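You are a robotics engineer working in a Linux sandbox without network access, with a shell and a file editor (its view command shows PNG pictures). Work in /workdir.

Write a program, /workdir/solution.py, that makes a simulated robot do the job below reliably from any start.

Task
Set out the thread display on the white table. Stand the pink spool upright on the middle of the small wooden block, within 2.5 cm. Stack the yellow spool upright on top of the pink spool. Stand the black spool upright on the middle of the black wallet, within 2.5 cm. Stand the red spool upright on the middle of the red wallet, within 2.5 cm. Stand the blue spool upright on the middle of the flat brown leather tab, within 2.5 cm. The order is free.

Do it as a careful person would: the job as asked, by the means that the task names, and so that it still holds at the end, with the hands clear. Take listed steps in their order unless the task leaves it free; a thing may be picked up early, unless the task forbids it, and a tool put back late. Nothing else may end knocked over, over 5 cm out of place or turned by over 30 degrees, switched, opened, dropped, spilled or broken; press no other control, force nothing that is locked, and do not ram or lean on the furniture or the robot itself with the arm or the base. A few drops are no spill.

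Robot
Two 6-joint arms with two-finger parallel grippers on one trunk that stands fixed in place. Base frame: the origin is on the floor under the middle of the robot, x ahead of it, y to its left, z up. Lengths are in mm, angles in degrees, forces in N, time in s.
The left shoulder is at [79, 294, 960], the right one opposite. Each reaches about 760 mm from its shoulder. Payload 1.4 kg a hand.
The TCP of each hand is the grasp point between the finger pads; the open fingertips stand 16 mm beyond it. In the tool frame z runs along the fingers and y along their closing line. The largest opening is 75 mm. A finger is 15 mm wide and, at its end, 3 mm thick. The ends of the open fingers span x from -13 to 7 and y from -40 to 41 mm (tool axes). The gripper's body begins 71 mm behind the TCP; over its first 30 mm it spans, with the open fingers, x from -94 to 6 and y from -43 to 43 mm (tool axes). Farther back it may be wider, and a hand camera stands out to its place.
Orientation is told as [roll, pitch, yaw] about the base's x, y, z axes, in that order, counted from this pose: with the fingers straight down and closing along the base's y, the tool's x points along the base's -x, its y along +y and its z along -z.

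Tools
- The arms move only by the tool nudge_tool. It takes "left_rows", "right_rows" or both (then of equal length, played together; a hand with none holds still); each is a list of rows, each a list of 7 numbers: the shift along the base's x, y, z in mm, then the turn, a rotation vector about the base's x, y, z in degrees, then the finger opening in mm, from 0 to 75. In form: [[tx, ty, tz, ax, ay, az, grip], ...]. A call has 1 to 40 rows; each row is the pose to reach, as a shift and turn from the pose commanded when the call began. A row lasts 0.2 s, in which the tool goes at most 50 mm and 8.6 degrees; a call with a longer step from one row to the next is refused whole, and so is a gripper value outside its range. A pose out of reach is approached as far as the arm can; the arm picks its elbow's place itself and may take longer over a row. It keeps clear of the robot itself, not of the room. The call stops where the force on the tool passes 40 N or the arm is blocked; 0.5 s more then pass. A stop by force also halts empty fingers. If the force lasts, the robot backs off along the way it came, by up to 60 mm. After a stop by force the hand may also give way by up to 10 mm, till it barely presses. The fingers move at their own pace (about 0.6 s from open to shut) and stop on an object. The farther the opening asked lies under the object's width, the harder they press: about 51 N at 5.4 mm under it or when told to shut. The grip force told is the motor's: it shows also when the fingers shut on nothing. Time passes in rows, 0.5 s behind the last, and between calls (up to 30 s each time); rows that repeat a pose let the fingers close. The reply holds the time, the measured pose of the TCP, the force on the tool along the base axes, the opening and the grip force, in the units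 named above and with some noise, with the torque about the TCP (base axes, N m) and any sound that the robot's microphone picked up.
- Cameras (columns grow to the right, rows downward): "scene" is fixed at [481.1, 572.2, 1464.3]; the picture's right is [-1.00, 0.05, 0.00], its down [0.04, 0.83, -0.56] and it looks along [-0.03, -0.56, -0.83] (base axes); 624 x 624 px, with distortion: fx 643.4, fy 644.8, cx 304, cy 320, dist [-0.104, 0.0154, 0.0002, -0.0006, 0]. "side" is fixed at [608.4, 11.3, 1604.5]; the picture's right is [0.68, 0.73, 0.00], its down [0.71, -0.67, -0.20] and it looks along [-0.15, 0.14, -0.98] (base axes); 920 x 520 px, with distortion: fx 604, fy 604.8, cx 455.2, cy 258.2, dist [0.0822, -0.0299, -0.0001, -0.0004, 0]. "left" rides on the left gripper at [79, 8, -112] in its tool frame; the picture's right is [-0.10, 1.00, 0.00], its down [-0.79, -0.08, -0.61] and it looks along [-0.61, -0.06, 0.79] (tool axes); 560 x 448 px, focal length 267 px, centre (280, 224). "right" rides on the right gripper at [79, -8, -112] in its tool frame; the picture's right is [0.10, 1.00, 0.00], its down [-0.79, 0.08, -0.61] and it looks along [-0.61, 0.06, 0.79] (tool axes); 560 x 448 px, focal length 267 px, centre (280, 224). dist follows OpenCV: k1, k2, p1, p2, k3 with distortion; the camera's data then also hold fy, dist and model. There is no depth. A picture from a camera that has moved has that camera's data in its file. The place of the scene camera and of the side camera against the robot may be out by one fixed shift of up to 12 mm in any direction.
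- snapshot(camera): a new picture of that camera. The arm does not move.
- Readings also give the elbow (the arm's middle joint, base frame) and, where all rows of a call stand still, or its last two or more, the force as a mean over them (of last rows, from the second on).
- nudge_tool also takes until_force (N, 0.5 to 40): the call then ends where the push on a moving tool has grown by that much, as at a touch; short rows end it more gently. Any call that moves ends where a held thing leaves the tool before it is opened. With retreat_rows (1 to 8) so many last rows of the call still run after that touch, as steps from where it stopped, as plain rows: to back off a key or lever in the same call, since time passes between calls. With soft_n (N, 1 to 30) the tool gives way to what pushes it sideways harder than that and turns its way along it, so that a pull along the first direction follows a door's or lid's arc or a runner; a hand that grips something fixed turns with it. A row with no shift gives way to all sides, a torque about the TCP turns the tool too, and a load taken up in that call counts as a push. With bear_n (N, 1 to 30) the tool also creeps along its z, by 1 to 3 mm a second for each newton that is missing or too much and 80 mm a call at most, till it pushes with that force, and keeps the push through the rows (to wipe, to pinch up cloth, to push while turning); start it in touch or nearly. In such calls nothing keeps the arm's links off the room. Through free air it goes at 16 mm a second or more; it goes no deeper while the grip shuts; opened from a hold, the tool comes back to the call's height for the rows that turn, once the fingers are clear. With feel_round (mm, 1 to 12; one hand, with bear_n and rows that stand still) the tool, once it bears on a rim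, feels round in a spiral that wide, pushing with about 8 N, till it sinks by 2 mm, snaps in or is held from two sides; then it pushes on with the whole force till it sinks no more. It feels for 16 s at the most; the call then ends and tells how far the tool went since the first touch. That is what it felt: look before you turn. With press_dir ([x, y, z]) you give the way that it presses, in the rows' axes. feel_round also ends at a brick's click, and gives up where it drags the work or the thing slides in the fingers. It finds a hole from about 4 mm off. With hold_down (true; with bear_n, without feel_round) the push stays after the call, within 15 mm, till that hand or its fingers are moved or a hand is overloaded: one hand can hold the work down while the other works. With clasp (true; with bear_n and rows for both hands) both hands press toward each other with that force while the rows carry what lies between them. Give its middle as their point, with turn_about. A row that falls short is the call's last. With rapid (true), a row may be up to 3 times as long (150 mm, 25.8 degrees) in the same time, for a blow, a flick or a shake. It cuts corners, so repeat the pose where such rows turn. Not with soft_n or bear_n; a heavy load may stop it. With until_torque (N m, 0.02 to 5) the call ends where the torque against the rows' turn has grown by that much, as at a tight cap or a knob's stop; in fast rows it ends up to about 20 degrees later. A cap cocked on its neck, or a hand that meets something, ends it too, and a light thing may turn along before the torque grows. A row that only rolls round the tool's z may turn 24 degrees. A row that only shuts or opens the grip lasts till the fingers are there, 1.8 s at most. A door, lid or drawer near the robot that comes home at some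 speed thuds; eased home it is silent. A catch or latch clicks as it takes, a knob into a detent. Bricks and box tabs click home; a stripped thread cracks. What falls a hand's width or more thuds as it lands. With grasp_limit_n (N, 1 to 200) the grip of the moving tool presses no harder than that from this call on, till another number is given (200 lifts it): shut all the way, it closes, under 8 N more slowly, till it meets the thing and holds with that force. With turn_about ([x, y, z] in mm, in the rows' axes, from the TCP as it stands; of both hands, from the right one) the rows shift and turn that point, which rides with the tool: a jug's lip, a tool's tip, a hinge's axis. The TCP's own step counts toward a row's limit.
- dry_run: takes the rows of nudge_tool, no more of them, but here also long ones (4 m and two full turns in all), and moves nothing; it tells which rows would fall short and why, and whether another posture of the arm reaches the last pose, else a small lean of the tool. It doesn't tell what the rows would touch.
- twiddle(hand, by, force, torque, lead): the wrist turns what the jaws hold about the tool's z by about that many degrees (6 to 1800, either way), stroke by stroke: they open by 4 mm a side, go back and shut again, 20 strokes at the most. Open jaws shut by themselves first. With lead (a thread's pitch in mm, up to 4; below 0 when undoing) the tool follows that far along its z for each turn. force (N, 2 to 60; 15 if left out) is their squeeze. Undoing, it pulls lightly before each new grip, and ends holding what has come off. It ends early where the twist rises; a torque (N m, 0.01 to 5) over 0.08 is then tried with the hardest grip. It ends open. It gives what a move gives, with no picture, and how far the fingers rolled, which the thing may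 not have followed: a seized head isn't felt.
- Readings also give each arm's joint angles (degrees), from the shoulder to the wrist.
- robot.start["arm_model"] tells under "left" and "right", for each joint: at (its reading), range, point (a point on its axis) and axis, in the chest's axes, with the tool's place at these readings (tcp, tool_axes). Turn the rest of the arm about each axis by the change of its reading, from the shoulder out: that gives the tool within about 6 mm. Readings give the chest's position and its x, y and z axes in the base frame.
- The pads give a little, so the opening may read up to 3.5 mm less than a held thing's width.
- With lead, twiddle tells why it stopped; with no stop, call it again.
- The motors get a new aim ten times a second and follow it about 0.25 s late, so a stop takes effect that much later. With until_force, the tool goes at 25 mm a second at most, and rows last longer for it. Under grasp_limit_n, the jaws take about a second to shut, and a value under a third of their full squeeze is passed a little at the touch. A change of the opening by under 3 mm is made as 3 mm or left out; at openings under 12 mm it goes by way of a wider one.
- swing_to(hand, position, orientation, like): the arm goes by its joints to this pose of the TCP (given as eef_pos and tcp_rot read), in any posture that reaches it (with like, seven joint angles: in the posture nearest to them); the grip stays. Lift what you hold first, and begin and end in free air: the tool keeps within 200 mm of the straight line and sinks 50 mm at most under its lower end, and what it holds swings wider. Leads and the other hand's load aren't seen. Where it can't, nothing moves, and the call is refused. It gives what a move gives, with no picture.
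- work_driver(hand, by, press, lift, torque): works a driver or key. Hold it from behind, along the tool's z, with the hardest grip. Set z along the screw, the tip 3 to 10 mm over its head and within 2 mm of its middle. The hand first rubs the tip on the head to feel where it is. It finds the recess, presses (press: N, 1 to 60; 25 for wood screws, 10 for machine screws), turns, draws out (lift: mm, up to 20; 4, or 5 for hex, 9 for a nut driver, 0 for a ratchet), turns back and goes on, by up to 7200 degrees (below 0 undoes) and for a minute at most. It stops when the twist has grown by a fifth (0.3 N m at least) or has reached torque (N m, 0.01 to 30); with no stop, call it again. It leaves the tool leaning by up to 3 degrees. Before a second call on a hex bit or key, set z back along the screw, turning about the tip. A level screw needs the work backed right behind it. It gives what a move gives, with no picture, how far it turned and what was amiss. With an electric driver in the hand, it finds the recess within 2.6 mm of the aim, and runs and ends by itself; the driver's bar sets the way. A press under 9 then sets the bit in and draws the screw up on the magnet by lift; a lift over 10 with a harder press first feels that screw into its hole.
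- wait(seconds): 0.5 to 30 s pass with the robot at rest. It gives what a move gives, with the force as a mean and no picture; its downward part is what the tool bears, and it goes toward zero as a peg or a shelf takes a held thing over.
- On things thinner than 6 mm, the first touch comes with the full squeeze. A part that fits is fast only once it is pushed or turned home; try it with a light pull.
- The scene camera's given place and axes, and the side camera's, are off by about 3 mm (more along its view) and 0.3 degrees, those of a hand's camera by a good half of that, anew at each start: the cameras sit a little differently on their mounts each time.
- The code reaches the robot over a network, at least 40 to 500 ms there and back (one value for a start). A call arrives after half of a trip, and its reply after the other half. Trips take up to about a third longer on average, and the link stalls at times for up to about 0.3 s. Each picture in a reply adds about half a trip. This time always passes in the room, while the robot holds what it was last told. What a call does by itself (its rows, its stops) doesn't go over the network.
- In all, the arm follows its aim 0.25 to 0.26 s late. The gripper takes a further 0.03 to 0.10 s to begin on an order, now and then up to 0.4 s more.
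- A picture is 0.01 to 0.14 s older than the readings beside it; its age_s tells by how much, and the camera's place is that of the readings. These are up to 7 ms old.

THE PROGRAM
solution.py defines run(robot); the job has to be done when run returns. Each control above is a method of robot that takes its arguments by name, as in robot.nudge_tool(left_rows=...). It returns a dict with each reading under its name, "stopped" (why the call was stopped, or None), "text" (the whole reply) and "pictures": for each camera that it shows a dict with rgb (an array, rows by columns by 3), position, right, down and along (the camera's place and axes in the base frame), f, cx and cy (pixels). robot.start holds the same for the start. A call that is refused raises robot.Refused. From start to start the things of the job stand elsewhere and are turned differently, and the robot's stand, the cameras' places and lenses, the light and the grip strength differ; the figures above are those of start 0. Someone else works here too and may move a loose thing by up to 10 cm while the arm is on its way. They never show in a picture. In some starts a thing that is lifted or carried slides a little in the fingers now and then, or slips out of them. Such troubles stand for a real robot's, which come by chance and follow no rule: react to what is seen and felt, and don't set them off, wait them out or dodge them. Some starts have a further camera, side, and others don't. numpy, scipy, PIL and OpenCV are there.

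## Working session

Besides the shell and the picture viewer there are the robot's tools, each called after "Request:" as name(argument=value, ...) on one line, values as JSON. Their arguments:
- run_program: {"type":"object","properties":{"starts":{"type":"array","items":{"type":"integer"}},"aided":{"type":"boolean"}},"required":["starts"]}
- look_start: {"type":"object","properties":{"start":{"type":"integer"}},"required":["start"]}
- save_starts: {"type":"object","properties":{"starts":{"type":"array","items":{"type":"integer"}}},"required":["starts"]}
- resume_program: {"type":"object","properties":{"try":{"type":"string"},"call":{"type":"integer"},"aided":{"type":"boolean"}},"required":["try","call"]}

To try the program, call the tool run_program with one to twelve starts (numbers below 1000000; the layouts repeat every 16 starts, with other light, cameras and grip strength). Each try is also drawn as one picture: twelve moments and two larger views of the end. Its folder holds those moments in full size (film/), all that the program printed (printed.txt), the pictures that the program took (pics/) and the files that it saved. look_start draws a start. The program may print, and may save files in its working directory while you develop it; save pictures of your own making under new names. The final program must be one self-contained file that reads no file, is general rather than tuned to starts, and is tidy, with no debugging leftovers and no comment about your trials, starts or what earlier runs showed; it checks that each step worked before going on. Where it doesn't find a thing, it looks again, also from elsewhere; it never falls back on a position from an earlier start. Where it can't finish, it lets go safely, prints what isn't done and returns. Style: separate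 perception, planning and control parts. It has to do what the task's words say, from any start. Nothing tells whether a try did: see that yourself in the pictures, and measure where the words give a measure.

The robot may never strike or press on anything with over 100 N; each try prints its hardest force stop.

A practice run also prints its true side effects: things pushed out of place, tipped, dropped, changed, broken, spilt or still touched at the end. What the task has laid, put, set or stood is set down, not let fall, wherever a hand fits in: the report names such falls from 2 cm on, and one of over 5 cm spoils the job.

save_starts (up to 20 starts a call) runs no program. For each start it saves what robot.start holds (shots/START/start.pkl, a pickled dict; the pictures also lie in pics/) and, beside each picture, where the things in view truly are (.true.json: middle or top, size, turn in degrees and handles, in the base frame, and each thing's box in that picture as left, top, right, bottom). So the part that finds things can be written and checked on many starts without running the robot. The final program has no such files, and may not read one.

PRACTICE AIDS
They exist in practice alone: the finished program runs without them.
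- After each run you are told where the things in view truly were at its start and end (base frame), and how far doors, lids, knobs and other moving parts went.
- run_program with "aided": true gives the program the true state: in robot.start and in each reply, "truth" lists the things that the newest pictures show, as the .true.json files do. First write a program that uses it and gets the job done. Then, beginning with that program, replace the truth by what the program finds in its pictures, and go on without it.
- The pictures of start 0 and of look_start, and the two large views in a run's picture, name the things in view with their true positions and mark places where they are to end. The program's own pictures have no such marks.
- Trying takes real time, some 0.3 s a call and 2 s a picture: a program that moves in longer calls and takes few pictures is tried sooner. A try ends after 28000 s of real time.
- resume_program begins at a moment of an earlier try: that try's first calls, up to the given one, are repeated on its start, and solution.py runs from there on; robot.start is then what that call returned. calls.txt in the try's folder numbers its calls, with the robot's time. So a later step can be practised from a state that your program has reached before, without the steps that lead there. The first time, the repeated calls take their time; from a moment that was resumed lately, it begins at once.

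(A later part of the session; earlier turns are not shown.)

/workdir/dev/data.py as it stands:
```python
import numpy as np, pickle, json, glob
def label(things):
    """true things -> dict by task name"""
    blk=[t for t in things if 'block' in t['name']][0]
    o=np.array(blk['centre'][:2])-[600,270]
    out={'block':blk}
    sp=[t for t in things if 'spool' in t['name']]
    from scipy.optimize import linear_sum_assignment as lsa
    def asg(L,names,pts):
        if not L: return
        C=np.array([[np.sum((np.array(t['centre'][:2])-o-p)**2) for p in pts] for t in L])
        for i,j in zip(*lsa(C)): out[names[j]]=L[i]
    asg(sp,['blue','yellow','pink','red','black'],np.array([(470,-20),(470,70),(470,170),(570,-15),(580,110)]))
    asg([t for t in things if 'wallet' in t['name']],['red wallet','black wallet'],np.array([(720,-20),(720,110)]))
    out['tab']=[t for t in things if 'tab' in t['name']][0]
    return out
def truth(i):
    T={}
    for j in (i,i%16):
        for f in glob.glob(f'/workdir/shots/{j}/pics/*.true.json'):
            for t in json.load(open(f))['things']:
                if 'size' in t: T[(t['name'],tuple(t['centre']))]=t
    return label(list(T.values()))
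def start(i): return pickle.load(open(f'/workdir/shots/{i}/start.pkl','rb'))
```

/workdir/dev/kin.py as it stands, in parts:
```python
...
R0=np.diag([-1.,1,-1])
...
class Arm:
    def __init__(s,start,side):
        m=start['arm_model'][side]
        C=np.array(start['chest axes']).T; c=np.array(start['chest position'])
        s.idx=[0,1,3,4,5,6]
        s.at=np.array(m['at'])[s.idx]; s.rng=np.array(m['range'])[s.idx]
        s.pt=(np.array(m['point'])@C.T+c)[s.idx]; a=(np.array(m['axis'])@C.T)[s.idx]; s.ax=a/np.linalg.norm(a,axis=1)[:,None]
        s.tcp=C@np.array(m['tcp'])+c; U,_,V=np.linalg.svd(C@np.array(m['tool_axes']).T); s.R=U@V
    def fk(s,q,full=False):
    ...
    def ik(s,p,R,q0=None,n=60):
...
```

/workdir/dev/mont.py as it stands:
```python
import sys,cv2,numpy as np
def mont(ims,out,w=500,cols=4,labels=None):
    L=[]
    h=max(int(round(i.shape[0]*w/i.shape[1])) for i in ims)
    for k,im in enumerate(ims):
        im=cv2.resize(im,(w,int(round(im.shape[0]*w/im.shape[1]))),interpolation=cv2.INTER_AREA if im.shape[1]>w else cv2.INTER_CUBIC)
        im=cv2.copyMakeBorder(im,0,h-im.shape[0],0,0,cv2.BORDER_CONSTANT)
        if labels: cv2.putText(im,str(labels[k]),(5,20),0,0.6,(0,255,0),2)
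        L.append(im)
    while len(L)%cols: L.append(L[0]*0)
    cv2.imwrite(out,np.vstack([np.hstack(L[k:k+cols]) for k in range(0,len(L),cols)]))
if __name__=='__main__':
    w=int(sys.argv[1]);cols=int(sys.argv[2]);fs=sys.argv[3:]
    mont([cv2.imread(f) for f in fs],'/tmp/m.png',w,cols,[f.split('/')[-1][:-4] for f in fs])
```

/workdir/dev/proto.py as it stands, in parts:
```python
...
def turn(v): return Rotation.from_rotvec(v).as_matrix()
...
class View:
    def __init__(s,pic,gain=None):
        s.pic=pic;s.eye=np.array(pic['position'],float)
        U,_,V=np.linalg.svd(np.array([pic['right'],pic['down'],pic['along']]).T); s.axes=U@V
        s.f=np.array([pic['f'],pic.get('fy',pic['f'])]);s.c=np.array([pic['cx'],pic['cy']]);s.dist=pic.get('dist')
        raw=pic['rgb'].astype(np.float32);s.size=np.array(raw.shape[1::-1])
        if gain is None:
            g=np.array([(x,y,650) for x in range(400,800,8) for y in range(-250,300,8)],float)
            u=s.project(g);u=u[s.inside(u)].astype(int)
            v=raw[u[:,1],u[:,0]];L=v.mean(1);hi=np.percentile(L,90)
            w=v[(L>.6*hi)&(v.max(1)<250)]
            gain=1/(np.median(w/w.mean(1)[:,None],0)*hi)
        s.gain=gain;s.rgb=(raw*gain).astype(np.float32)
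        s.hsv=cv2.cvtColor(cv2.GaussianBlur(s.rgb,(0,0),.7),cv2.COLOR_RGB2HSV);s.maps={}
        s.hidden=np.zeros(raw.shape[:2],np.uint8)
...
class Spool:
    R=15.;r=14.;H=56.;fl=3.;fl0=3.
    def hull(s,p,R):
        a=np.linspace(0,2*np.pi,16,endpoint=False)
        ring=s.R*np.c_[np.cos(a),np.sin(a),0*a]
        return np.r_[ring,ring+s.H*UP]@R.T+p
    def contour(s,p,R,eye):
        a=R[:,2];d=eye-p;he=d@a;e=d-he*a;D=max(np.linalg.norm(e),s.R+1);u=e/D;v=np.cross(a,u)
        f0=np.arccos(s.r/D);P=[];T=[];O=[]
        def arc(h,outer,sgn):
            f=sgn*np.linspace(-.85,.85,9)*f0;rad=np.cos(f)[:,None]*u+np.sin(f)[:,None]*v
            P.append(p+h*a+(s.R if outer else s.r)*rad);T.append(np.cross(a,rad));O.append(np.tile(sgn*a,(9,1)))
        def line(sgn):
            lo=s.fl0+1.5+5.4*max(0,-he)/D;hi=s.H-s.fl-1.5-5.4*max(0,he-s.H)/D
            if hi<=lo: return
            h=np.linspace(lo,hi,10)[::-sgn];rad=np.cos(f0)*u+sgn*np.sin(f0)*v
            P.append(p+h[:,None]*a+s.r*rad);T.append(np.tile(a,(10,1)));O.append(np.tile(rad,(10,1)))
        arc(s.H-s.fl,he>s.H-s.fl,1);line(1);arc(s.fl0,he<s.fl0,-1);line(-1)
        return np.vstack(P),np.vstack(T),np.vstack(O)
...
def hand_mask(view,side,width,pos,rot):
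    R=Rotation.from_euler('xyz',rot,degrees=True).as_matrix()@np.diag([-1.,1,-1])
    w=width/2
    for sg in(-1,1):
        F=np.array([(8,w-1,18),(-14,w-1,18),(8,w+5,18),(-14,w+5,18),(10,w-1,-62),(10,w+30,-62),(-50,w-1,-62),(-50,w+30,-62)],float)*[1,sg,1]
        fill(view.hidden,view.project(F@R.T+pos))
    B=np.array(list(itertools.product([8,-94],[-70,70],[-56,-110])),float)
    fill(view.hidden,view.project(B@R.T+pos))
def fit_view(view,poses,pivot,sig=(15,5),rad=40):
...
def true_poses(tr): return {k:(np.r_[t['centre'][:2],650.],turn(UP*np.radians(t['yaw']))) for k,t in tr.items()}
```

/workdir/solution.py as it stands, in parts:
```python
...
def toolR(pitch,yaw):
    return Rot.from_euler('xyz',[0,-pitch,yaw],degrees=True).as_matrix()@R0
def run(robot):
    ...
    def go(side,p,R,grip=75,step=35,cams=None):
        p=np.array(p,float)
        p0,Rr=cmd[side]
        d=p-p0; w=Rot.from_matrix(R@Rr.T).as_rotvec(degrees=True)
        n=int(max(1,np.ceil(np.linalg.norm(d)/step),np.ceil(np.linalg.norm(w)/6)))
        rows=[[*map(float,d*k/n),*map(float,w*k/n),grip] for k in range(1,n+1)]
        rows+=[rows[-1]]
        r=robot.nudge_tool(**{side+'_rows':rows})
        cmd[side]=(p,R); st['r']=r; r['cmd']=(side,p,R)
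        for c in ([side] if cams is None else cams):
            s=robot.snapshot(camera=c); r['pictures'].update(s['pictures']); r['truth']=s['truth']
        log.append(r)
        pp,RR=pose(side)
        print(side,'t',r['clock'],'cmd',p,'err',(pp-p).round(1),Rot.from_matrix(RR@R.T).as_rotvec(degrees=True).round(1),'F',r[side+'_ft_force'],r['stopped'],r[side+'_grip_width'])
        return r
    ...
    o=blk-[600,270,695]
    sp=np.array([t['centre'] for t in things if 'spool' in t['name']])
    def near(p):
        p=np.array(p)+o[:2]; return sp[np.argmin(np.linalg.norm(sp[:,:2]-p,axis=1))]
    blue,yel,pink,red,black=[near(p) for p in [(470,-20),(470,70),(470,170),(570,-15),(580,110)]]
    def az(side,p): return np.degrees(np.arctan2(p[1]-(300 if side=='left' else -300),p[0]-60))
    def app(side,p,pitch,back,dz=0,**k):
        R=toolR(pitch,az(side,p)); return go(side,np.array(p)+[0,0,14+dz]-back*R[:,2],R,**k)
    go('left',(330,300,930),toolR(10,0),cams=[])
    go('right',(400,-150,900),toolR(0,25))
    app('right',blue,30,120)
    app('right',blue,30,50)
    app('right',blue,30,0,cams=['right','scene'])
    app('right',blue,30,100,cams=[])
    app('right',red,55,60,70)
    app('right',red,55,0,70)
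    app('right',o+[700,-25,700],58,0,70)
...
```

```bash
cd /workdir; python3 - <<'E'
s=open('solution.py').read()
a=s.index("    go('left',(330,300,930)")
s=s[:a]+'''    go('right',(300,-280,950),toolR(0,0),cams=[])
    go('left',(380,200,900),toolR(10,-20),cams=[])
    R=toolR(40,az('left',pink)); p=pink+[0,0,14]-70*R[:,2]
    go('left',p,R)
    lat=R[:,1]; fw=np.cross(lat,[0,0,1])
    for d in (lat,np.array([0,0,1.]),fw):
        for k in (3,6,9,12,15,12,9,6,3,0,-3,0):
            go('left',p+d*k,R)
    for k in (2,4,2,0,-2,0):
        go('left',p,R@Rot.from_euler('z',k,degrees=True).as_matrix())
    for k in (2,4,2,0,-2,0):
        go('left',p,R@Rot.from_euler('x',k,degrees=True).as_matrix())
    pickle.dump([robot.start]+log,open('log.pkl','wb'))
'''
s=s.replace("        print(side,'t'","        if 0: print(side,'t'")
open('solution.py','w').write(s)
E
```

```text
(no output)
```

Request:
run_program(starts=[9,3], aided=true)

```text
start 9: the program ran to its end; ended at 84 s after 100 calls; force stops 0; side effects: none; picture: runs/004_start9/film.png
truly, at the start (base frame, mm): thread spool middle [437.0, 44.0, 678.0], turned -87.0 degrees; wooden riser block middle [550.0, 170.0, 695.0], turned -142.0 degrees; thread spool middle [427.0, -44.0, 678.0], turned -89.0 degrees; thread spool middle [551.0, -18.0, 678.0], turned -64.0 degrees; leather wallet middle [670.0, 10.0, 662.0], turned 180.0 degrees; thread spool middle [538.0, -107.0, 678.0], turned -99.0 degrees; leather wallet middle [670.0, -120.0, 662.0], turned 180.0 degrees; thread spool middle [435.0, -126.0, 678.0], turned 76.0 degrees; leather cuff tab middle [440.0, -200.0, 651.0], turned 180.0 degrees; trainer middle [592.0, 415.0, 1023.0], turned -52.0 degrees; loafer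 middle [455.0, -410.0, 692.0], turned -48.0 degrees
truly, at the end (base frame, mm): thread spool middle [437.0, 44.0, 678.0], turned -87.0 degrees; wooden riser block middle [550.0, 170.0, 695.0], turned -142.0 degrees; thread spool middle [427.0, -44.0, 678.0], turned -89.0 degrees; thread spool middle [551.0, -18.0, 678.0], turned -64.0 degrees; leather wallet middle [670.0, 10.0, 662.0], turned 180.0 degrees; thread spool middle [538.0, -107.0, 678.0], turned -99.0 degrees; leather wallet middle [670.0, -120.0, 662.0], turned 180.0 degrees; thread spool middle [435.0, -126.0, 678.0], turned 76.0 degrees; leather cuff tab middle [440.0, -200.0, 651.0], turned 180.0 degrees; loafer middle [455.0, -410.0, 692.0], turned -48.0 degrees; slipper middle [615.0, -310.0, 690.0], turned -40.0 degrees

start 3: the program ran to its end; ended at 78 s after 100 calls; force stops 0; side effects: none; picture: runs/004_start3/film.png
truly, at the start (base frame, mm): thread spool middle [421.0, 114.0, 678.0], turned -19.0 degrees; wooden riser block middle [550.0, 220.0, 695.0], turned -142.0 degrees; thread spool middle [413.0, 30.0, 678.0], turned 24.0 degrees; thread spool middle [501.0, 74.0, 678.0], turned 27.0 degrees; leather wallet middle [676.0, 54.0, 662.0], turned 169.0 degrees; thread spool middle [510.0, -69.0, 678.0], turned -68.0 degrees; leather wallet middle [670.0, -70.0, 662.0], turned 180.0 degrees; thread spool middle [420.0, -70.0, 678.0], turned 180.0 degrees; leather cuff tab middle [440.0, -150.0, 651.0], turned 180.0 degrees; loafer middle [455.0, -360.0, 692.0], turned -48.0 degrees; trainer middle [592.0, 465.0, 1023.0], turned -52.0 degrees; slipper middle [615.0, -260.0, 690.0], turned -40.0 degrees
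truly, at the end (base frame, mm): thread spool middle [421.0, 114.0, 678.0], turned -19.0 degrees; wooden riser block middle [550.0, 220.0, 695.0], turned -142.0 degrees; thread spool middle [413.0, 30.0, 678.0], turned 24.0 degrees; thread spool middle [501.0, 74.0, 678.0], turned 27.0 degrees; leather wallet middle [676.0, 54.0, 662.0], turned 169.0 degrees; thread spool middle [510.0, -69.0, 678.0], turned -68.0 degrees; leather wallet middle [670.0, -70.0, 662.0], turned 180.0 degrees; thread spool middle [420.0, -70.0, 678.0], turned 180.0 degrees; leather cuff tab middle [440.0, -150.0, 651.0], turned 180.0 degrees; loafer middle [455.0, -360.0, 692.0], turned -48.0 degrees; slipper middle [615.0, -260.0, 690.0], turned -40.0 degrees
```

```bash
cd /workdir/dev; sed -i 's/fl=3.;fl0=3./fl=3.8;fl0=3.8/' proto.py; cat > an3.py <<'E'
from proto import *
import data,pickle,sys,glob
from kin import Arm,R0
np.set_printoptions(suppress=True,precision=2,linewidth=220,floatmode='fixed',sign=' ')
for i in (9,3):
    L=pickle.load(open(glob.glob(f'../runs/004_start{i}/log.pkl')[0],'rb'));poses=true_poses(data.truth(i));gain=None;c='left';a=Arm(L[0],c);base=None
    for r in L[1:]:
        if c in r['pictures']:
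            v=View(r['pictures'][c],gain);gain=v.gain;pv=np.array(r[c+'_eef_pos'])
            hand_mask(v,c,r[c+'_grip_width'],pv,r[c+'_tcp_rot']);x,sd,res,E=fit_view(v,poses,pv)
            Rr=Rotation.from_euler('xyz',r[c+'_tcp_rot'],degrees=True).as_matrix()@R0
            qc,_=a.ik(*r['cmd'][1:]);qr,_=a.ik(pv,Rr);qt,_=a.ik(pv+x[:3],turn(np.radians(x[3:]))@Rr)
            if base is None: base=qc,qt-qr,x
            print(qc-base[0],'lag',qc-qr,'true-read',qt-qr-base[1],(x-base[2])[:3])
E
python3 an3.py
```

```text
[ 0.00  0.00  0.00  0.00  0.00  0.00] lag [-0.00  0.66 -0.35  0.69 -0.25 -0.06] true-read [ 0.00  0.00  0.00  0.00  0.00  0.00] [ 0.00  0.00  0.00]
[-0.51  0.00 -0.00  0.00 -0.33 -0.39] lag [-0.30  0.48 -0.36  0.69 -0.54 -0.29] true-read [ 0.28  0.04 -0.15  0.18  0.04  0.08] [-0.82 -1.80  0.05]
[-1.02  0.01 -0.01  0.01 -0.65 -0.78] lag [-0.37  0.40 -0.38  0.69 -0.62 -0.27] true-read [ 0.43  0.02 -0.11  0.13  0.17  0.17] [-1.36 -2.41  0.09]
[-1.53  0.01 -0.03  0.03 -0.98 -1.17] lag [-0.43  0.35 -0.41  0.77 -0.75 -0.32] true-read [ 0.37  0.05 -0.17  0.21  0.09  0.13] [-1.27 -2.26  0.00]
[-2.04  0.02 -0.06  0.05 -1.31 -1.56] lag [-0.34  0.40 -0.47  0.79 -0.62 -0.18] true-read [ 0.38  0.03 -0.15  0.21  0.08  0.11] [-1.49 -2.32  0.06]
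[-2.55  0.04 -0.09  0.08 -1.64 -1.95] lag [-0.35  0.45 -0.53  0.80 -0.59 -0.27] true-read [ 0.39 -0.02 -0.26  0.43  0.09  0.13] [-1.36 -2.48  0.46]
[-2.04  0.02 -0.06  0.05 -1.31 -1.56] lag [ 0.02  0.38 -0.53  0.85 -0.29  0.10] true-read [ 0.16 -0.01 -0.27  0.42  0.00  0.04] [-0.57 -1.25  0.39]
[-1.53  0.01 -0.03  0.03 -0.98 -1.17] lag [ 0.32  0.34 -0.43  0.79 -0.03  0.40] true-read [ 0.05 -0.00 -0.22  0.36 -0.02  0.05] [-0.30 -0.57  0.28]
[-1.02  0.01 -0.01  0.01 -0.65 -0.78] lag [ 0.19  0.37 -0.41  0.73  0.21  0.45] true-read [ 0.04 -0.05 -0.11  0.24 -0.07  0.06] [-0.42 -0.49  0.34]
[-0.51  0.00 -0.00  0.00 -0.33 -0.39] lag [ 0.28  0.38 -0.42  0.74  0.26  0.53] true-read [-0.05  0.01 -0.03  0.06 -0.15 -0.05] [-0.21 -0.05  0.01]
[ 0.00  0.00  0.00  0.00  0.00  0.00] lag [ 0.20  0.33 -0.31  0.58  0.20  0.47] true-read [ 0.04  0.03 -0.06  0.09 -0.06  0.06] [-0.31 -0.47 -0.03]
[ 0.51  0.00 -0.00  0.00  0.33  0.39] lag [ 0.11  0.34 -0.32  0.59  0.14  0.41] true-read [ 0.00  0.08 -0.20  0.19 -0.08 -0.01] [ 0.33 -0.50 -0.03]
[ 0.00  0.00  0.00  0.00  0.00  0.00] lag [-0.15  0.35 -0.31  0.56 -0.15  0.05] true-read [ 0.30  0.08 -0.18  0.19 -0.00  0.08] [-0.92 -2.03 -0.11]
[-0.00 -0.64  0.01  0.62 -0.00 -0.00] lag [-0.19 -0.25 -0.32  1.07 -0.18  0.03] true-read [ 0.25  0.07 -0.13  0.16 -0.01  0.06] [-0.93 -1.62 -0.17]
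[-0.00 -1.27  0.00  1.26 -0.00 -0.00] lag [-0.16 -0.77 -0.35  1.12 -0.16  0.05] true-read [ 0.28  0.17 -0.02 -0.10  0.04  0.10] [-1.33 -1.59 -0.73]
[-0.00 -1.90 -0.01  1.91 -0.00 -0.00] lag [-0.16 -0.75 -0.38  1.22 -0.16  0.05] true-read [ 0.24  0.08  0.04 -0.08 -0.04  0.05] [-1.35 -1.40 -0.31]
[-0.00 -2.53 -0.04  2.56 -0.00 -0.00] lag [-0.14 -0.63 -0.44  1.27 -0.15  0.06] true-read [ 0.31  0.18 -0.06 -0.07  0.04  0.06] [-1.18 -1.83 -0.50]
[-0.00 -3.15 -0.07  3.22  0.00 -0.00] lag [-0.15 -0.68 -0.41  1.19 -0.15  0.06] true-read [ 0.31  0.11 -0.05  0.03  0.04  0.08] [-1.39 -1.68 -0.22]
[-0.00 -2.53 -0.04  2.56 -0.00 -0.00] lag [-0.20 -0.15 -0.37  0.62 -0.12  0.09] true-read [ 0.26  0.04  0.02 -0.02  0.05  0.07] [-1.21 -1.34  0.08]
[-0.00 -1.90 -0.01  1.91 -0.00 -0.00] lag [-0.24  0.41 -0.41  0.60 -0.15  0.06] true-read [ 0.18 -0.01 -0.10  0.19 -0.00  0.03] [-0.68 -1.16  0.37]
[-0.00 -1.27  0.00  1.26 -0.00 -0.00] lag [-0.12  0.33 -0.33  0.50 -0.14  0.07] true-read [ 0.32  0.06  0.01 -0.08  0.07  0.07] [-1.24 -1.80 -0.11]
[-0.00 -0.64  0.01  0.62 -0.00 -0.00] lag [-0.13  0.49 -0.35  0.26 -0.14  0.07] true-read [ 0.24  0.01 -0.07  0.11  0.01  0.05] [-1.00 -1.45  0.11]
[ 0.00  0.00  0.00  0.00  0.00  0.00] lag [-0.21  0.46 -0.34  0.39 -0.19  0.01] true-read [ 0.18  0.05 -0.01 -0.05 -0.06  0.01] [-0.73 -1.26 -0.10]
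[-0.00  0.64 -0.01 -0.63 -0.00 -0.00] lag [-0.19  0.65 -0.36  0.21 -0.18  0.02] true-read [ 0.19  0.01  0.05 -0.10 -0.06 -0.00] [-0.89 -1.28 -0.05]
[ 0.00  0.00  0.00  0.00  0.00  0.00] lag [-0.17  0.05 -0.35  0.79 -0.17  0.04] true-read [ 0.23  0.06  0.01 -0.08 -0.03  0.04] [-1.02 -1.48 -0.29]
[-0.00  0.36 -0.77  0.41 -0.00 -0.00] lag [-0.13  0.43 -0.94  1.11 -0.14  0.07] true-read [ 0.24 -0.03 -0.13  0.25 -0.05  0.08] [-0.96 -1.70  0.27]
[-0.00  0.71 -1.56  0.84 -0.00 -0.00] lag [-0.07  0.73 -0.67  1.14 -0.10  0.12] true-read [ 0.32  0.20 -0.31  0.15 -0.00 -0.06] [-0.25 -2.34 -0.36]
[-0.00  1.07 -2.35  1.27 -0.00 -0.00] lag [-0.10  0.75 -0.88  1.13 -0.12  0.09] true-read [ 0.23  0.18 -0.34  0.16 -0.06 -0.13] [ 0.18 -1.93 -0.14]
[-0.00  1.43 -3.14  1.71 -0.00 -0.00] lag [-0.06  0.80 -0.94  1.14 -0.09  0.12] true-read [ 0.34  0.22 -0.40  0.24  0.02 -0.06] [-0.14 -2.39 -0.30]
[-0.00  1.80 -3.94  2.14 -0.00 -0.00] lag [-0.15  0.75 -0.87  1.12 -0.15  0.06] true-read [ 0.21  0.12 -0.26  0.21 -0.08 -0.03] [-0.24 -1.46 -0.17]
[-0.00  1.43 -3.14  1.71 -0.00 -0.00] lag [-0.12  0.40 -0.10  0.70 -0.13  0.08] true-read [ 0.26  0.12 -0.18  0.08 -0.03 -0.01] [-0.47 -1.56 -0.26]
[-0.00  1.07 -2.35  1.27 -0.00 -0.00] lag [-0.18  0.00 -0.22  0.52 -0.17  0.03] true-read [ 0.23  0.19 -0.18  0.01 -0.08 -0.06] [-0.53 -1.58 -0.50]
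[-0.00  0.71 -1.56  0.84 -0.00 -0.00] lag [-0.12 -0.29 -0.15  0.24 -0.14  0.08] true-read [ 0.29  0.15 -0.13  0.07  0.04  0.07] [-1.12 -1.58 -0.47]
[-0.00  0.36 -0.77  0.41 -0.00 -0.00] lag [-0.24 -0.63 -0.18  0.21 -0.15  0.06] true-read [ 0.17  0.13 -0.11  0.09 -0.02  0.08] [-0.94 -1.02 -0.44]
[ 0.00  0.00  0.00  0.00  0.00  0.00] lag [-0.22 -0.73 -0.20  0.44 -0.20  0.00] true-read [ 0.18  0.13  0.04 -0.12 -0.02  0.04] [-1.23 -0.93 -0.65]
[ 0.00 -0.35  0.78 -0.43  0.00  0.00] lag [-0.19 -0.74 -0.11  0.35 -0.18  0.02] true-read [ 0.22  0.10 -0.05  0.06  0.00  0.03] [-1.20 -1.30 -0.38]
[ 0.00  0.00  0.00  0.00  0.00  0.00] lag [-0.18 -0.42 -0.87  0.79 -0.18  0.03] true-read [ 0.22  0.09 -0.07  0.08  0.01  0.04] [-1.13 -1.33 -0.28]
[ 0.26  0.00  0.00 -0.01  0.17 -1.80] lag [-0.10 -0.46 -0.87  1.06 -0.21 -0.21] true-read [ 0.06  0.07  0.03 -0.04 -0.03  0.03] [-0.72 -0.35 -0.39]
[ 0.52  0.01  0.02 -0.02  0.34 -3.60] lag [ 0.20 -0.41 -0.66  0.77  0.11 -0.14] true-read [ 0.03  0.06  0.05 -0.07 -0.03  0.04] [-0.65 -0.12 -0.37]
[ 0.26  0.00  0.00 -0.01  0.17 -1.80] lag [-0.05 -0.41 -0.66  0.83 -0.14  0.60] true-read [ 0.05  0.02  0.06 -0.03 -0.05 -0.04] [-0.76 -0.24 -0.18]
[ 0.00  0.00  0.00  0.00  0.00  0.00] lag [-0.15 -0.43 -0.58  0.80 -0.20  0.37] true-read [ 0.26  0.17  0.00 -0.18  0.10  0.00] [-0.99 -1.37 -0.66]
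[-0.26  0.00  0.00 -0.01 -0.17  1.80] lag [-0.20 -0.35 -0.49  1.04 -0.28  0.49] true-read [ 0.33  0.06  0.01 -0.01 -0.02  0.01] [-1.67 -1.88 -0.38]
[ 0.00  0.00  0.00  0.00  0.00  0.00] lag [-0.05 -0.35 -0.48  1.03 -0.16  0.05] true-read [ 0.21  0.02 -0.03  0.08 -0.01  0.05] [-1.11 -1.24 -0.14]
[-0.99  0.03 -0.04  0.04 -2.63 -0.76] lag [-0.28 -0.31 -0.51  1.13 -0.54 -0.05] true-read [ 0.36  0.06 -0.02  0.03  0.06  0.07] [-1.57 -2.02 -0.31]
[-1.97  0.11 -0.15  0.16 -5.26 -1.51] lag [-0.20 -0.26 -0.67  1.04 -0.25 -0.06] true-read [ 0.41  0.14 -0.17  0.16  0.12  0.09] [-1.52 -2.43 -0.45]
[-0.99  0.03 -0.04  0.04 -2.63 -0.76] lag [ 0.17 -0.34 -0.53  0.86  0.29  0.22] true-read [ 0.11  0.11 -0.16  0.19  0.05  0.06] [-0.50 -0.71 -0.33]
[ 0.00  0.00  0.00  0.00  0.00  0.00] lag [ 0.23 -0.34 -0.44  0.78  0.46  0.42] true-read [ 0.03  0.05 -0.06  0.12 -0.05  0.00] [-0.52 -0.22 -0.21]
[ 0.99  0.03 -0.04  0.04  2.63  0.76] lag [-0.04 -0.29 -0.37  0.57  0.08  0.21] true-read [ 0.08  0.08  0.04 -0.11  0.00  0.09] [-0.61 -0.40 -0.40]
[ 0.00  0.00  0.00  0.00  0.00  0.00] lag [-0.51 -0.29 -0.45  0.74 -0.61 -0.37] true-read [ 0.40  0.12 -0.08  0.02  0.14  0.10] [-1.39 -2.17 -0.41]
[ 0.00  0.00  0.00  0.00  0.00  0.00] lag [ 0.49  0.67 -0.46  0.99  0.05  0.18] true-read [ 0.00  0.00  0.00  0.00  0.00  0.00] [ 0.00  0.00  0.00]
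[-0.60  0.00 -0.00  0.00 -0.38 -0.46] lag [ 0.08  0.56 -0.45  0.99 -0.11 -0.14] true-read [ 0.38  0.05 -0.09  0.07  0.11  0.16] [-0.73 -2.11 -0.07]
[-1.19  0.01 -0.02  0.02 -0.77 -0.92] lag [-0.13  0.44 -0.47  1.03 -0.24 -0.31] true-read [ 0.43  0.08 -0.09  0.02  0.16  0.15] [-0.82 -2.31 -0.14]
[-1.79  0.01 -0.04  0.04 -1.15 -1.37] lag [-0.06  0.45 -0.67  1.33 -0.18 -0.26] true-read [ 0.43  0.06 -0.20  0.19  0.14  0.15] [-0.72 -2.50  0.03]
[-2.39  0.02 -0.07  0.07 -1.53 -1.83] lag [-0.09  0.44 -0.65  1.21 -0.13 -0.22] true-read [ 0.46  0.08 -0.23  0.21  0.12  0.15] [-0.90 -2.73  0.02]
[-2.98  0.04 -0.10  0.10 -1.92 -2.29] lag [-0.26  0.44 -0.77  1.34 -0.23 -0.35] true-read [ 0.43  0.00 -0.20  0.26  0.09  0.12] [-0.99 -2.63  0.34]
[-2.39  0.02 -0.07  0.07 -1.53 -1.83] lag [ 0.18  0.29 -0.65  1.25  0.11  0.07] true-read [ 0.31  0.07 -0.28  0.31  0.09  0.14] [-0.54 -1.99  0.12]
[-1.79  0.01 -0.04  0.04 -1.15 -1.37] lag [ 0.44  0.30 -0.61  1.20  0.37  0.27] true-read [ 0.03  0.03 -0.19  0.24 -0.06  0.03] [-0.15 -0.61  0.19]
[-1.19  0.01 -0.02  0.02 -0.77 -0.92] lag [ 0.40  0.27 -0.54  1.15  0.61  0.32] true-read [ 0.07  0.09 -0.19  0.18 -0.07  0.05] [-0.18 -0.88 -0.09]
[-0.60  0.00 -0.00  0.00 -0.38 -0.46] lag [ 0.45  0.19 -0.53  1.23  0.66  0.29] true-read [ 0.11 -0.01 -0.10  0.18  0.04  0.09] [-0.28 -0.73  0.16]
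[ 0.00  0.00  0.00  0.00  0.00  0.00] lag [ 0.41  0.25 -0.43  0.97  0.63  0.26] true-read [ 0.06  0.12 -0.10  0.01 -0.01  0.07] [ 0.03 -0.59 -0.24]
[ 0.60  0.00 -0.00  0.00  0.38  0.46] lag [ 0.39  0.29 -0.45  0.96  0.68  0.33] true-read [ 0.09  0.06 -0.05  0.00  0.02  0.10] [-0.04 -0.62 -0.12]
[ 0.00  0.00  0.00  0.00  0.00  0.00] lag [-0.02  0.25 -0.43  0.98  0.28 -0.14] true-read [ 0.27  0.09 -0.07  0.02  0.08  0.12] [-0.50 -1.51 -0.25]
[ 0.00 -0.78  0.00  0.78 -0.00  0.00] lag [-0.10 -0.49 -0.48  1.47  0.19 -0.12] true-read [ 0.28  0.18 -0.06 -0.06  0.05  0.12] [-0.72 -1.62 -0.58]
[-0.00 -1.56 -0.01  1.56 -0.00  0.00] lag [ 0.02 -0.56 -0.51  1.77  0.31 -0.11] true-read [ 0.27  0.28 -0.07 -0.16  0.01  0.10] [-0.66 -1.67 -0.87]
[-0.00 -2.33 -0.02  2.35 -0.00  0.00] lag [ 0.06 -0.71 -0.45  1.76  0.33 -0.08] true-read [ 0.30  0.25 -0.02 -0.19  0.05  0.09] [-0.79 -1.65 -0.65]
[-0.00 -3.10 -0.05  3.15 -0.00  0.00] lag [ 0.06 -0.63 -0.55  1.88  0.33 -0.08] true-read [ 0.28  0.25 -0.03 -0.14  0.04  0.10] [-0.79 -1.61 -0.52]
[-0.00 -3.86 -0.09  3.95 -0.00  0.00] lag [ 0.10 -0.52 -0.65  1.98  0.36 -0.04] true-read [ 0.32  0.32 -0.02 -0.24  0.07  0.12] [-0.81 -1.76 -0.68]
[-0.00 -3.10 -0.05  3.15 -0.00  0.00] lag [ 0.09  0.17 -0.64  1.27  0.36 -0.05] true-read [ 0.30  0.24 -0.06 -0.11  0.03  0.08] [-0.66 -1.76 -0.29]
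[-0.00 -2.33 -0.02  2.35 -0.00  0.00] lag [ 0.09  0.47 -0.54  1.17  0.35 -0.06] true-read [ 0.32  0.18 -0.08 -0.07  0.06  0.13] [-0.42 -1.90 -0.13]
[-0.00 -1.56 -0.01  1.56 -0.00  0.00] lag [ 0.10  0.35 -0.57  1.12  0.26 -0.05] true-read [ 0.37  0.13 -0.10  0.00  0.07  0.13] [-0.60 -2.22 -0.03]
[ 0.00 -0.78  0.00  0.78 -0.00  0.00] lag [ 0.03  0.41 -0.52  0.92  0.22 -0.09] true-read [ 0.32  0.11 -0.04 -0.03  0.03  0.08] [-0.76 -1.86 -0.19]
[ 0.00  0.00  0.00  0.00  0.00  0.00] lag [ 0.03  0.40 -0.53  0.93  0.22 -0.09] true-read [ 0.38  0.01 -0.02  0.03  0.05  0.15] [-0.99 -2.17  0.03]
[-0.00  0.79 -0.01 -0.77  0.00 -0.00] lag [ 0.06  0.37 -0.58  0.70  0.23 -0.08] true-read [ 0.38  0.05 -0.08  0.05  0.08  0.16] [-0.81 -2.23 -0.09]
[ 0.00  0.00  0.00  0.00  0.00  0.00] lag [ 0.02 -0.34 -0.54  1.39  0.21 -0.10] true-read [ 0.38  0.13 -0.10  0.01  0.11  0.19] [-0.77 -2.15 -0.41]
[-0.00  0.32 -0.74  0.42 -0.00 -0.00] lag [ 0.02 -0.11 -0.86  1.77  0.21 -0.11] true-read [ 0.28  0.04 -0.09  0.09  0.02  0.12] [-0.54 -1.66 -0.12]
[-0.00  0.63 -1.48  0.84 -0.00 -0.00] lag [ 0.23  0.22 -1.04  1.82  0.38 -0.03] true-read [ 0.39  0.10 -0.06 -0.01  0.12  0.16] [-0.75 -1.93 -0.40]
[-0.00  0.96 -2.22  1.27 -0.00 -0.00] lag [ 0.06  0.52 -0.87  1.65  0.24 -0.07] true-read [ 0.34  0.08 -0.11  0.06  0.11  0.18] [-0.34 -1.50 -0.32]
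[-0.00  1.28 -2.97  1.69 -0.00 -0.00] lag [ 0.12  0.36 -0.95  1.79  0.27 -0.03] true-read [ 0.35  0.04 -0.13  0.16  0.12  0.18] [-0.39 -1.34 -0.15]
[-0.00  1.60 -3.72  2.11 -0.00 -0.00] lag [ 0.12  0.26 -0.95  1.88  0.34  0.04] true-read [ 0.30 -0.03 -0.10  0.20  0.08  0.15] [-0.37 -1.00  0.05]
[-0.00  1.28 -2.97  1.69 -0.00 -0.00] lag [ 0.13 -0.04 -0.31  1.55  0.28 -0.02] true-read [ 0.33  0.04 -0.08  0.10  0.05  0.14] [-0.53 -1.21 -0.25]
[-0.00  0.96 -2.22  1.27 -0.00 -0.00] lag [ 0.06 -0.36 -0.15  1.01  0.23 -0.08] true-read [ 0.32  0.07 -0.11  0.12  0.10  0.15] [-0.61 -1.22 -0.21]
[-0.00  0.63 -1.48  0.84 -0.00 -0.00] lag [-0.04 -0.72 -0.11  0.83  0.17 -0.15] true-read [ 0.27  0.13 -0.04 -0.03  0.06  0.15] [-0.83 -1.16 -0.43]
[-0.00  0.32 -0.74  0.42 -0.00 -0.00] lag [ 0.02 -0.64 -0.26  0.80  0.21 -0.11] true-read [ 0.30  0.12 -0.02 -0.04  0.09  0.14] [-1.01 -1.45 -0.35]
[ 0.00  0.00  0.00  0.00  0.00  0.00] lag [ 0.06 -0.61 -0.34  0.76  0.24 -0.07] true-read [ 0.27  0.17 -0.00 -0.15  0.00  0.07] [-1.03 -1.63 -0.47]
[ 0.00 -0.31  0.74 -0.42  0.00  0.00] lag [ 0.04 -0.74 -0.25  0.79  0.22 -0.09] true-read [ 0.35  0.17 -0.01 -0.13  0.11  0.17] [-1.21 -2.03 -0.52]
[ 0.00  0.00  0.00  0.00  0.00  0.00] lag [ 0.05 -0.44 -0.97  1.20  0.23 -0.08] true-read [ 0.38  0.15  0.03 -0.17  0.12  0.20] [-1.36 -2.13 -0.48]
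[ 0.31  0.00  0.00 -0.01  0.20 -1.77] lag [ 0.15 -0.38 -0.87  1.16  0.21 -0.32] true-read [ 0.09  0.12  0.06 -0.19 -0.03  0.10] [-0.76 -0.80 -0.42]
[ 0.61  0.01  0.02 -0.02  0.39 -3.53] lag [ 0.41 -0.42 -0.79  1.09  0.44 -0.12] true-read [ 0.07  0.09  0.07 -0.16  0.08  0.13] [-0.62 -0.32 -0.37]
[ 0.31  0.00  0.00 -0.01  0.20 -1.77] lag [ 0.19 -0.40 -0.84  1.18  0.34  0.56] true-read [ 0.14  0.14  0.05 -0.18  0.09  0.09] [-0.73 -0.73 -0.54]
[ 0.00  0.00  0.00  0.00  0.00  0.00] lag [-0.02 -0.44 -0.80  1.44  0.07  0.32] true-read [ 0.27  0.03  0.01 -0.01  0.11  0.11] [-0.92 -1.39 -0.11]
[-0.31  0.00  0.00 -0.01 -0.20  1.77] lag [-0.18 -0.37 -0.77  1.15 -0.11  0.44] true-read [ 0.44  0.17 -0.00 -0.17  0.17  0.12] [-1.23 -2.28 -0.53]
[ 0.00  0.00  0.00  0.00  0.00  0.00] lag [ 0.06 -0.45 -0.77  1.52  0.07 -0.15] true-read [ 0.29  0.14 -0.02 -0.08  0.10  0.15] [-0.91 -1.60 -0.54]
[-1.15  0.03 -0.04  0.05 -2.74 -0.89] lag [-0.07 -0.43 -0.82  1.56  0.02 -0.10] true-read [ 0.51  0.03 -0.05  0.14  0.26  0.24] [-1.55 -2.49 -0.01]
[-2.31  0.12 -0.16  0.18 -5.48 -1.77] lag [-0.22 -0.31 -0.98  1.70 -0.24 -0.07] true-read [ 0.53  0.03 -0.13  0.30  0.27  0.22] [-1.58 -2.68  0.22]
[-1.15  0.03 -0.04  0.05 -2.74 -0.89] lag [ 0.44 -0.37 -0.83  1.48  0.62  0.37] true-read [ 0.14  0.08 -0.07  0.12  0.09  0.12] [-0.77 -0.88 -0.05]
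[ 0.00  0.00  0.00  0.00  0.00  0.00] lag [ 0.25 -0.41 -0.62  1.33  0.45  0.30] true-read [ 0.09  0.12 -0.03 -0.08  0.02  0.07] [-0.31 -0.71 -0.35]
[ 1.15  0.03 -0.04  0.05  2.74  0.89] lag [ 0.19 -0.41 -0.71  1.63  0.27  0.34] true-read [ 0.07  0.19 -0.01 -0.24  0.00  0.09] [ 0.01 -0.57 -0.87]
[ 0.00  0.00  0.00  0.00  0.00  0.00] lag [-0.09 -0.40 -0.73  1.63 -0.23 -0.04] true-read [ 0.40  0.12 -0.06 -0.02  0.11  0.10] [-0.98 -2.18 -0.50]
```

```bash
cd /workdir/dev; cat > p1_base.py <<'E'
"""Sets out the thread display: five spools onto a block, two wallets and a leather tab.

Perception fits shape models of the things to the pictures and, with them, corrects the places of
the cameras and the readings of the arms. Planning chooses a hand and a grasp that reach both ends
of a move with room to spare. Control carries the move out and checks each step by sight and grip.

Lengths are in mm and angles in radians. Poses are 4 x 4 matrices in the table frame: the base
frame raised to the table top. A thing's origin is the middle of its foot.
"""
import itertools
from collections import namedtuple

import cv2
import numpy as np
from scipy.spatial.transform import Rotation

SIDES = ("left", "right")
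GOALS = {"red spool": "red wallet", "black spool": "black wallet", "blue spool": "leather tab",
         "pink spool": "wooden block", "yellow spool": "pink spool"}
GOAL_RADIUS = 20.0
STACK_RADIUS = 8.0
TABLE_GUESS = 650.0
WORK_AREA = np.array([[280.0, -520.0], [920.0, 520.0]])
DEGREE = np.pi / 180
UP = np.array([0.0, 0.0, 1.0])
FINGERS_DOWN = np.diag([-1.0, 1.0, -1.0])


# ==================================================================================================
# Geometry: poses, the arms and the shapes of the things
# ==================================================================================================

def unit(vectors):
    return vectors / (np.linalg.norm(vectors, axis=-1, keepdims=True) + 1e-12)


def ramp(values, zero_at, one_at):
    return np.clip((values - zero_at) / (one_at - zero_at), 0, 1)


def turn(rotation_vectors):
    return Rotation.from_rotvec(rotation_vectors).as_matrix()


def about(axis, angles):
    """Rotation matrices about the x (0), y (1) or z (2) axis."""
    return turn(np.multiply.outer(angles, np.eye(3)[axis]))


def make_pose(position=(0, 0, 0), axes=np.eye(3)):
    position = np.asarray(position, float)
    pose = np.zeros(np.broadcast_shapes(position.shape[:-1], axes.shape[:-2]) + (4, 4))
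    pose[..., :3, :3], pose[..., :3, 3], pose[..., 3, 3] = axes, position, 1
    return pose


def place_points(pose, points):
    return points @ np.swapaxes(pose[..., :3, :3], -1, -2) + pose[..., None, :3, 3]


def displaced(pose, step):
    """The pose shifted by step[:3] and turned about its own origin by step[3:]."""
    return make_pose(pose[..., :3, 3] + step[..., :3], turn(step[..., 3:]) @ pose[..., :3, :3])


def displacement(start, end):
    """The step that takes start to end."""
    rotation = end[..., :3, :3] @ np.swapaxes(start[..., :3, :3], -1, -2)
    return np.concatenate([end[..., :3, 3] - start[..., :3, 3],
                           Rotation.from_matrix(rotation).as_rotvec()], axis=-1)


def raised(pose, height):
    return make_pose(height * UP) @ pose


def tilt(pose):
    return np.arccos(np.clip(pose[2, 2], -1, 1))


def corners(xs, ys, zs):
    return np.array(list(itertools.product(xs, ys, zs)), float)


def hand_parts(side, opening):
    """Convex parts of a hand in the tool frame: the two fingers first, then body, wrist, camera."""
    gap, across = opening / 2, 9 if side == "left" else -9
    finger = np.vstack([corners([-11, 5], [gap, gap + 3], [16]),
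                        corners([-50, 6], [gap, gap + 26], [-66])])
    camera = corners(*[[-12, 12]] * 3) @ about(1, -38 * DEGREE).T + [87.5, across, -123]
    return [finger, finger * [1, -1, 1],
            corners([-94, 6], [-gap - 26, gap + 26], [-101, -66]),
            corners([-94, -45], [-gap - 15, gap + 15], [-66, -50]),
            corners([-115, -14], [-35, 35], [-230, -101]),
            corners([-15, 80], [across - 5, across + 5], [-135, -120]),
            camera]


class Chain:
    """The six turning joints of an arm, in the base frame; works on many postures at once."""

    MOVING = [0, 1, 3, 4, 5, 6]
    STRAIGHTEST_ELBOW = 20 * DEGREE

    def __init__(self, start, side):
        model = start["arm_model"][side]
        chest = make_pose(start["chest position"], np.array(start["chest axes"]).T)
        self.zero = np.radians(model["at"])[self.MOVING]
        self.low, self.high = np.radians(model["range"])[self.MOVING].T
        self.low[2] = max(self.low[2], self.STRAIGHTEST_ELBOW)
        self.points = place_points(chest, np.array(model["point"]))[self.MOVING]
        self.axes = unit(np.array(model["axis"])[self.MOVING] @ chest[:3, :3].T)
        tool_axes = Rotation.from_matrix(np.array(model["tool_axes"]).T).as_matrix()
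        self.tool = chest @ make_pose(model["tcp"], tool_axes)

    def forward(self, joints):
        """The tool's pose, and a point on and the direction of each joint's axis."""
        link = np.broadcast_to(np.eye(4), joints.shape[:-1] + (4, 4))
        points, axes = [], []
        for k, (point, axis) in enumerate(zip(self.points, self.axes)):
            points.append(link[..., :3, :3] @ point + link[..., :3, 3])
            axes.append(link[..., :3, :3] @ axis)
            rotation = turn(np.multiply.outer(joints[..., k] - self.zero[k], axis))
            link = link @ make_pose(point - rotation @ point, rotation)
        return link @ self.tool, np.stack(points, -2), np.stack(axes, -2)

    def inverse(self, poses, seed, limits=True):
        """Joint angles for the poses, and by how much they fall short."""
        joints = np.broadcast_to(seed, poses.shape[:-2] + (6,)).copy()
        lever = np.array([1, 1, 1, 200, 200, 200])
        for _ in range(30):
            tool, points, axes = self.forward(joints)
            error = displacement(tool, poses) * lever
            slopes = np.concatenate([np.cross(axes, tool[..., None, :3, 3] - points), axes], -1) * lever
            normal = slopes @ np.swapaxes(slopes, -1, -2) + 20 * np.eye(6)
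            step = np.linalg.solve(normal, slopes @ error[..., None])[..., 0]
            step /= np.maximum(1, np.abs(step).max(-1, keepdims=True) / 0.35)
            before, joints = joints, joints + step
            if limits:
                joints = np.clip(joints, self.low, self.high)
            if np.abs(joints - before).max() < 1e-4:
                break
        return joints, np.linalg.norm(error, axis=-1)

    def bearing(self, point):
        """The direction from the shoulder to a point, about the vertical."""
        return np.arctan2(point[..., 1] - self.points[0, 1], point[..., 0] - self.points[0, 0])


class Spool:
    """A cylinder of coloured thread between two white flanges."""

    radius, thread_radius, height, flange = 15.0, 14.0, 56.0, 3.8
    roughness = 0.2

    def __init__(self, paint):
        self.paint = paint
        angles = np.linspace(0, 2 * np.pi, 16, endpoint=False)
        rim = self.radius * np.stack([np.cos(angles), np.sin(angles), 0 * angles], 1)
        self.hull = np.vstack([rim, rim + self.height * UP])

    def distance(self, points):
        outside = np.stack([np.hypot(points[..., 0], points[..., 1]) - self.radius,
                            np.abs(points[..., 2] - self.height / 2) - self.height / 2], -1)
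        return np.linalg.norm(np.maximum(outside, 0), axis=-1) + np.minimum(outside.max(-1), 0)

    def outline(self, eye):
        """Points round the thread as seen from eye, in order, with tangents and outward directions."""
        reach = max(np.hypot(eye[0], eye[1]), self.radius + 1)
        bearing, limb = np.arctan2(eye[1], eye[0]), np.arccos(self.thread_radius / reach)
        overhang = np.sqrt(self.radius ** 2 - self.thread_radius ** 2) / reach
        low = self.flange + 1.5 + overhang * max(0, -eye[2])
        high = self.height - self.flange - 1.5 - overhang * max(0, eye[2] - self.height)
        pieces = []
        for way, level in ((1, self.height - self.flange), (-1, self.flange)):
            radial = about(2, bearing + way * limb * np.linspace(-0.85, 0.85, 9))[:, :, 0]
            radius = self.radius if way * (eye[2] - level) > 0 else self.thread_radius
            pieces.append((level * UP + radius * radial, np.cross(UP, radial), way * UP))
            if high > low:
                radial = about(2, bearing + way * limb)[:, 0]
                levels = np.linspace(low, high, 12)[::-way, None]
                pieces.append((levels * UP + self.thread_radius * radial, UP, radial))
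        return [np.vstack(part) for part in zip(*(np.broadcast_arrays(*p) for p in pieces))]

    def postures(self):
        """Ways of resting on a level surface, each with the thing's middle over the origin."""
        lying = make_pose([-self.height / 2, 0, self.radius], about(1, np.pi / 2))
        return [np.eye(4)] + [make_pose(axes=about(2, k * np.pi / 8)) @ lying for k in range(8)]


class Slab:
    """A box with rounded edges."""

    def __init__(self, paint, size, rounding, roughness):
        self.paint, self.size, self.height = paint, np.array(size, float), size[2]
        self.rounding, self.roughness = rounding, roughness
        self.hull = corners([-0.5, 0.5], [-0.5, 0.5], [0, 1]) * self.size

    def distance(self, points):
        outside = np.abs(points - self.height / 2 * UP) - self.size / 2
        return np.linalg.norm(np.maximum(outside, 0), axis=-1) + np.minimum(outside.max(-1), 0)

    def outline(self, eye):
        """Points on the silhouette as seen from eye, with tangents and outward directions."""
        core, middle, axes = self.size / 2 - self.rounding, self.height / 2 * UP, np.eye(3)
        eye = eye - middle
        pieces = []
        for k, a, b in itertools.product(range(3), (-1, 1), (-1, 1)):
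            i, j, count = (k + 1) % 3, (k + 2) % 3, round(core[k] / 4)
            if count and (a * eye[i] > core[i]) != (b * eye[j] > core[j]):
                edge = a * core[i] * axes[i] + b * core[j] * axes[j]
                outward = unit(np.cross(axes[k], eye - edge))
                outward *= np.sign(outward @ edge)
                along = np.linspace(-0.95, 0.95, count)[:, None] * core[k] * axes[k]
                pieces.append((middle + edge + self.rounding * outward + along, axes[k], outward))
        return [np.vstack(part) for part in zip(*(np.broadcast_arrays(*p) for p in pieces))]

    def postures(self):
        """Ways of resting on a level surface, each with the thing's middle over the origin."""
        return [make_pose(axes=about(2, k * np.pi / 12)) for k in range(12)]


SHAPES = {"wooden block": Slab("wood", (130, 120, 90), 2, 0.6),
          "red wallet": Slab("red", (110, 85, 23), 6, 1.0),
          "black wallet": Slab("black", (110, 85, 23), 6, 1.4),
          "leather tab": Slab("leather", (40, 100, 3), 0, 0.4),
          **{name: Spool(name.split()[0]) for name in GOALS}}


def middle_of(name, pose):
    return pose[..., :3, 3] + SHAPES[name].height / 2 * pose[..., :3, 2]


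E
cat > p2_perc.py <<'E'
# ==================================================================================================
# Perception
# ==================================================================================================

# Hue and its half range in degrees, least and greatest saturation, least brightness.
PAINTS = {"blue": (221, 15, 0.37, 2, 0.12), "yellow": (44.5, 8, 0.48, 2, 0.25),
          "pink": (-4, 16, 0.14, 0.46, 0.3), "red": (1, 11, 0.42, 2, 0.15),
          "wood": (31.5, 5, 0.48, 2, 0.2), "leather": (22.5, 5, 0.41, 2, 0.15)}
GOOD_MATCH = 0.55
Match = namedtuple("Match", "score seen")


def fill_hull(image, pixels):
    hull = cv2.convexHull(np.round(np.clip(pixels, -3000, 3000) * 8).astype(np.int32))
    cv2.fillConvexPoly(image, hull, 1, cv2.LINE_8, 3)


def sample(image, pixels):
    pixels = pixels.astype(np.float32)
    return cv2.remap(image, pixels[..., 0], pixels[..., 1], cv2.INTER_LINEAR,
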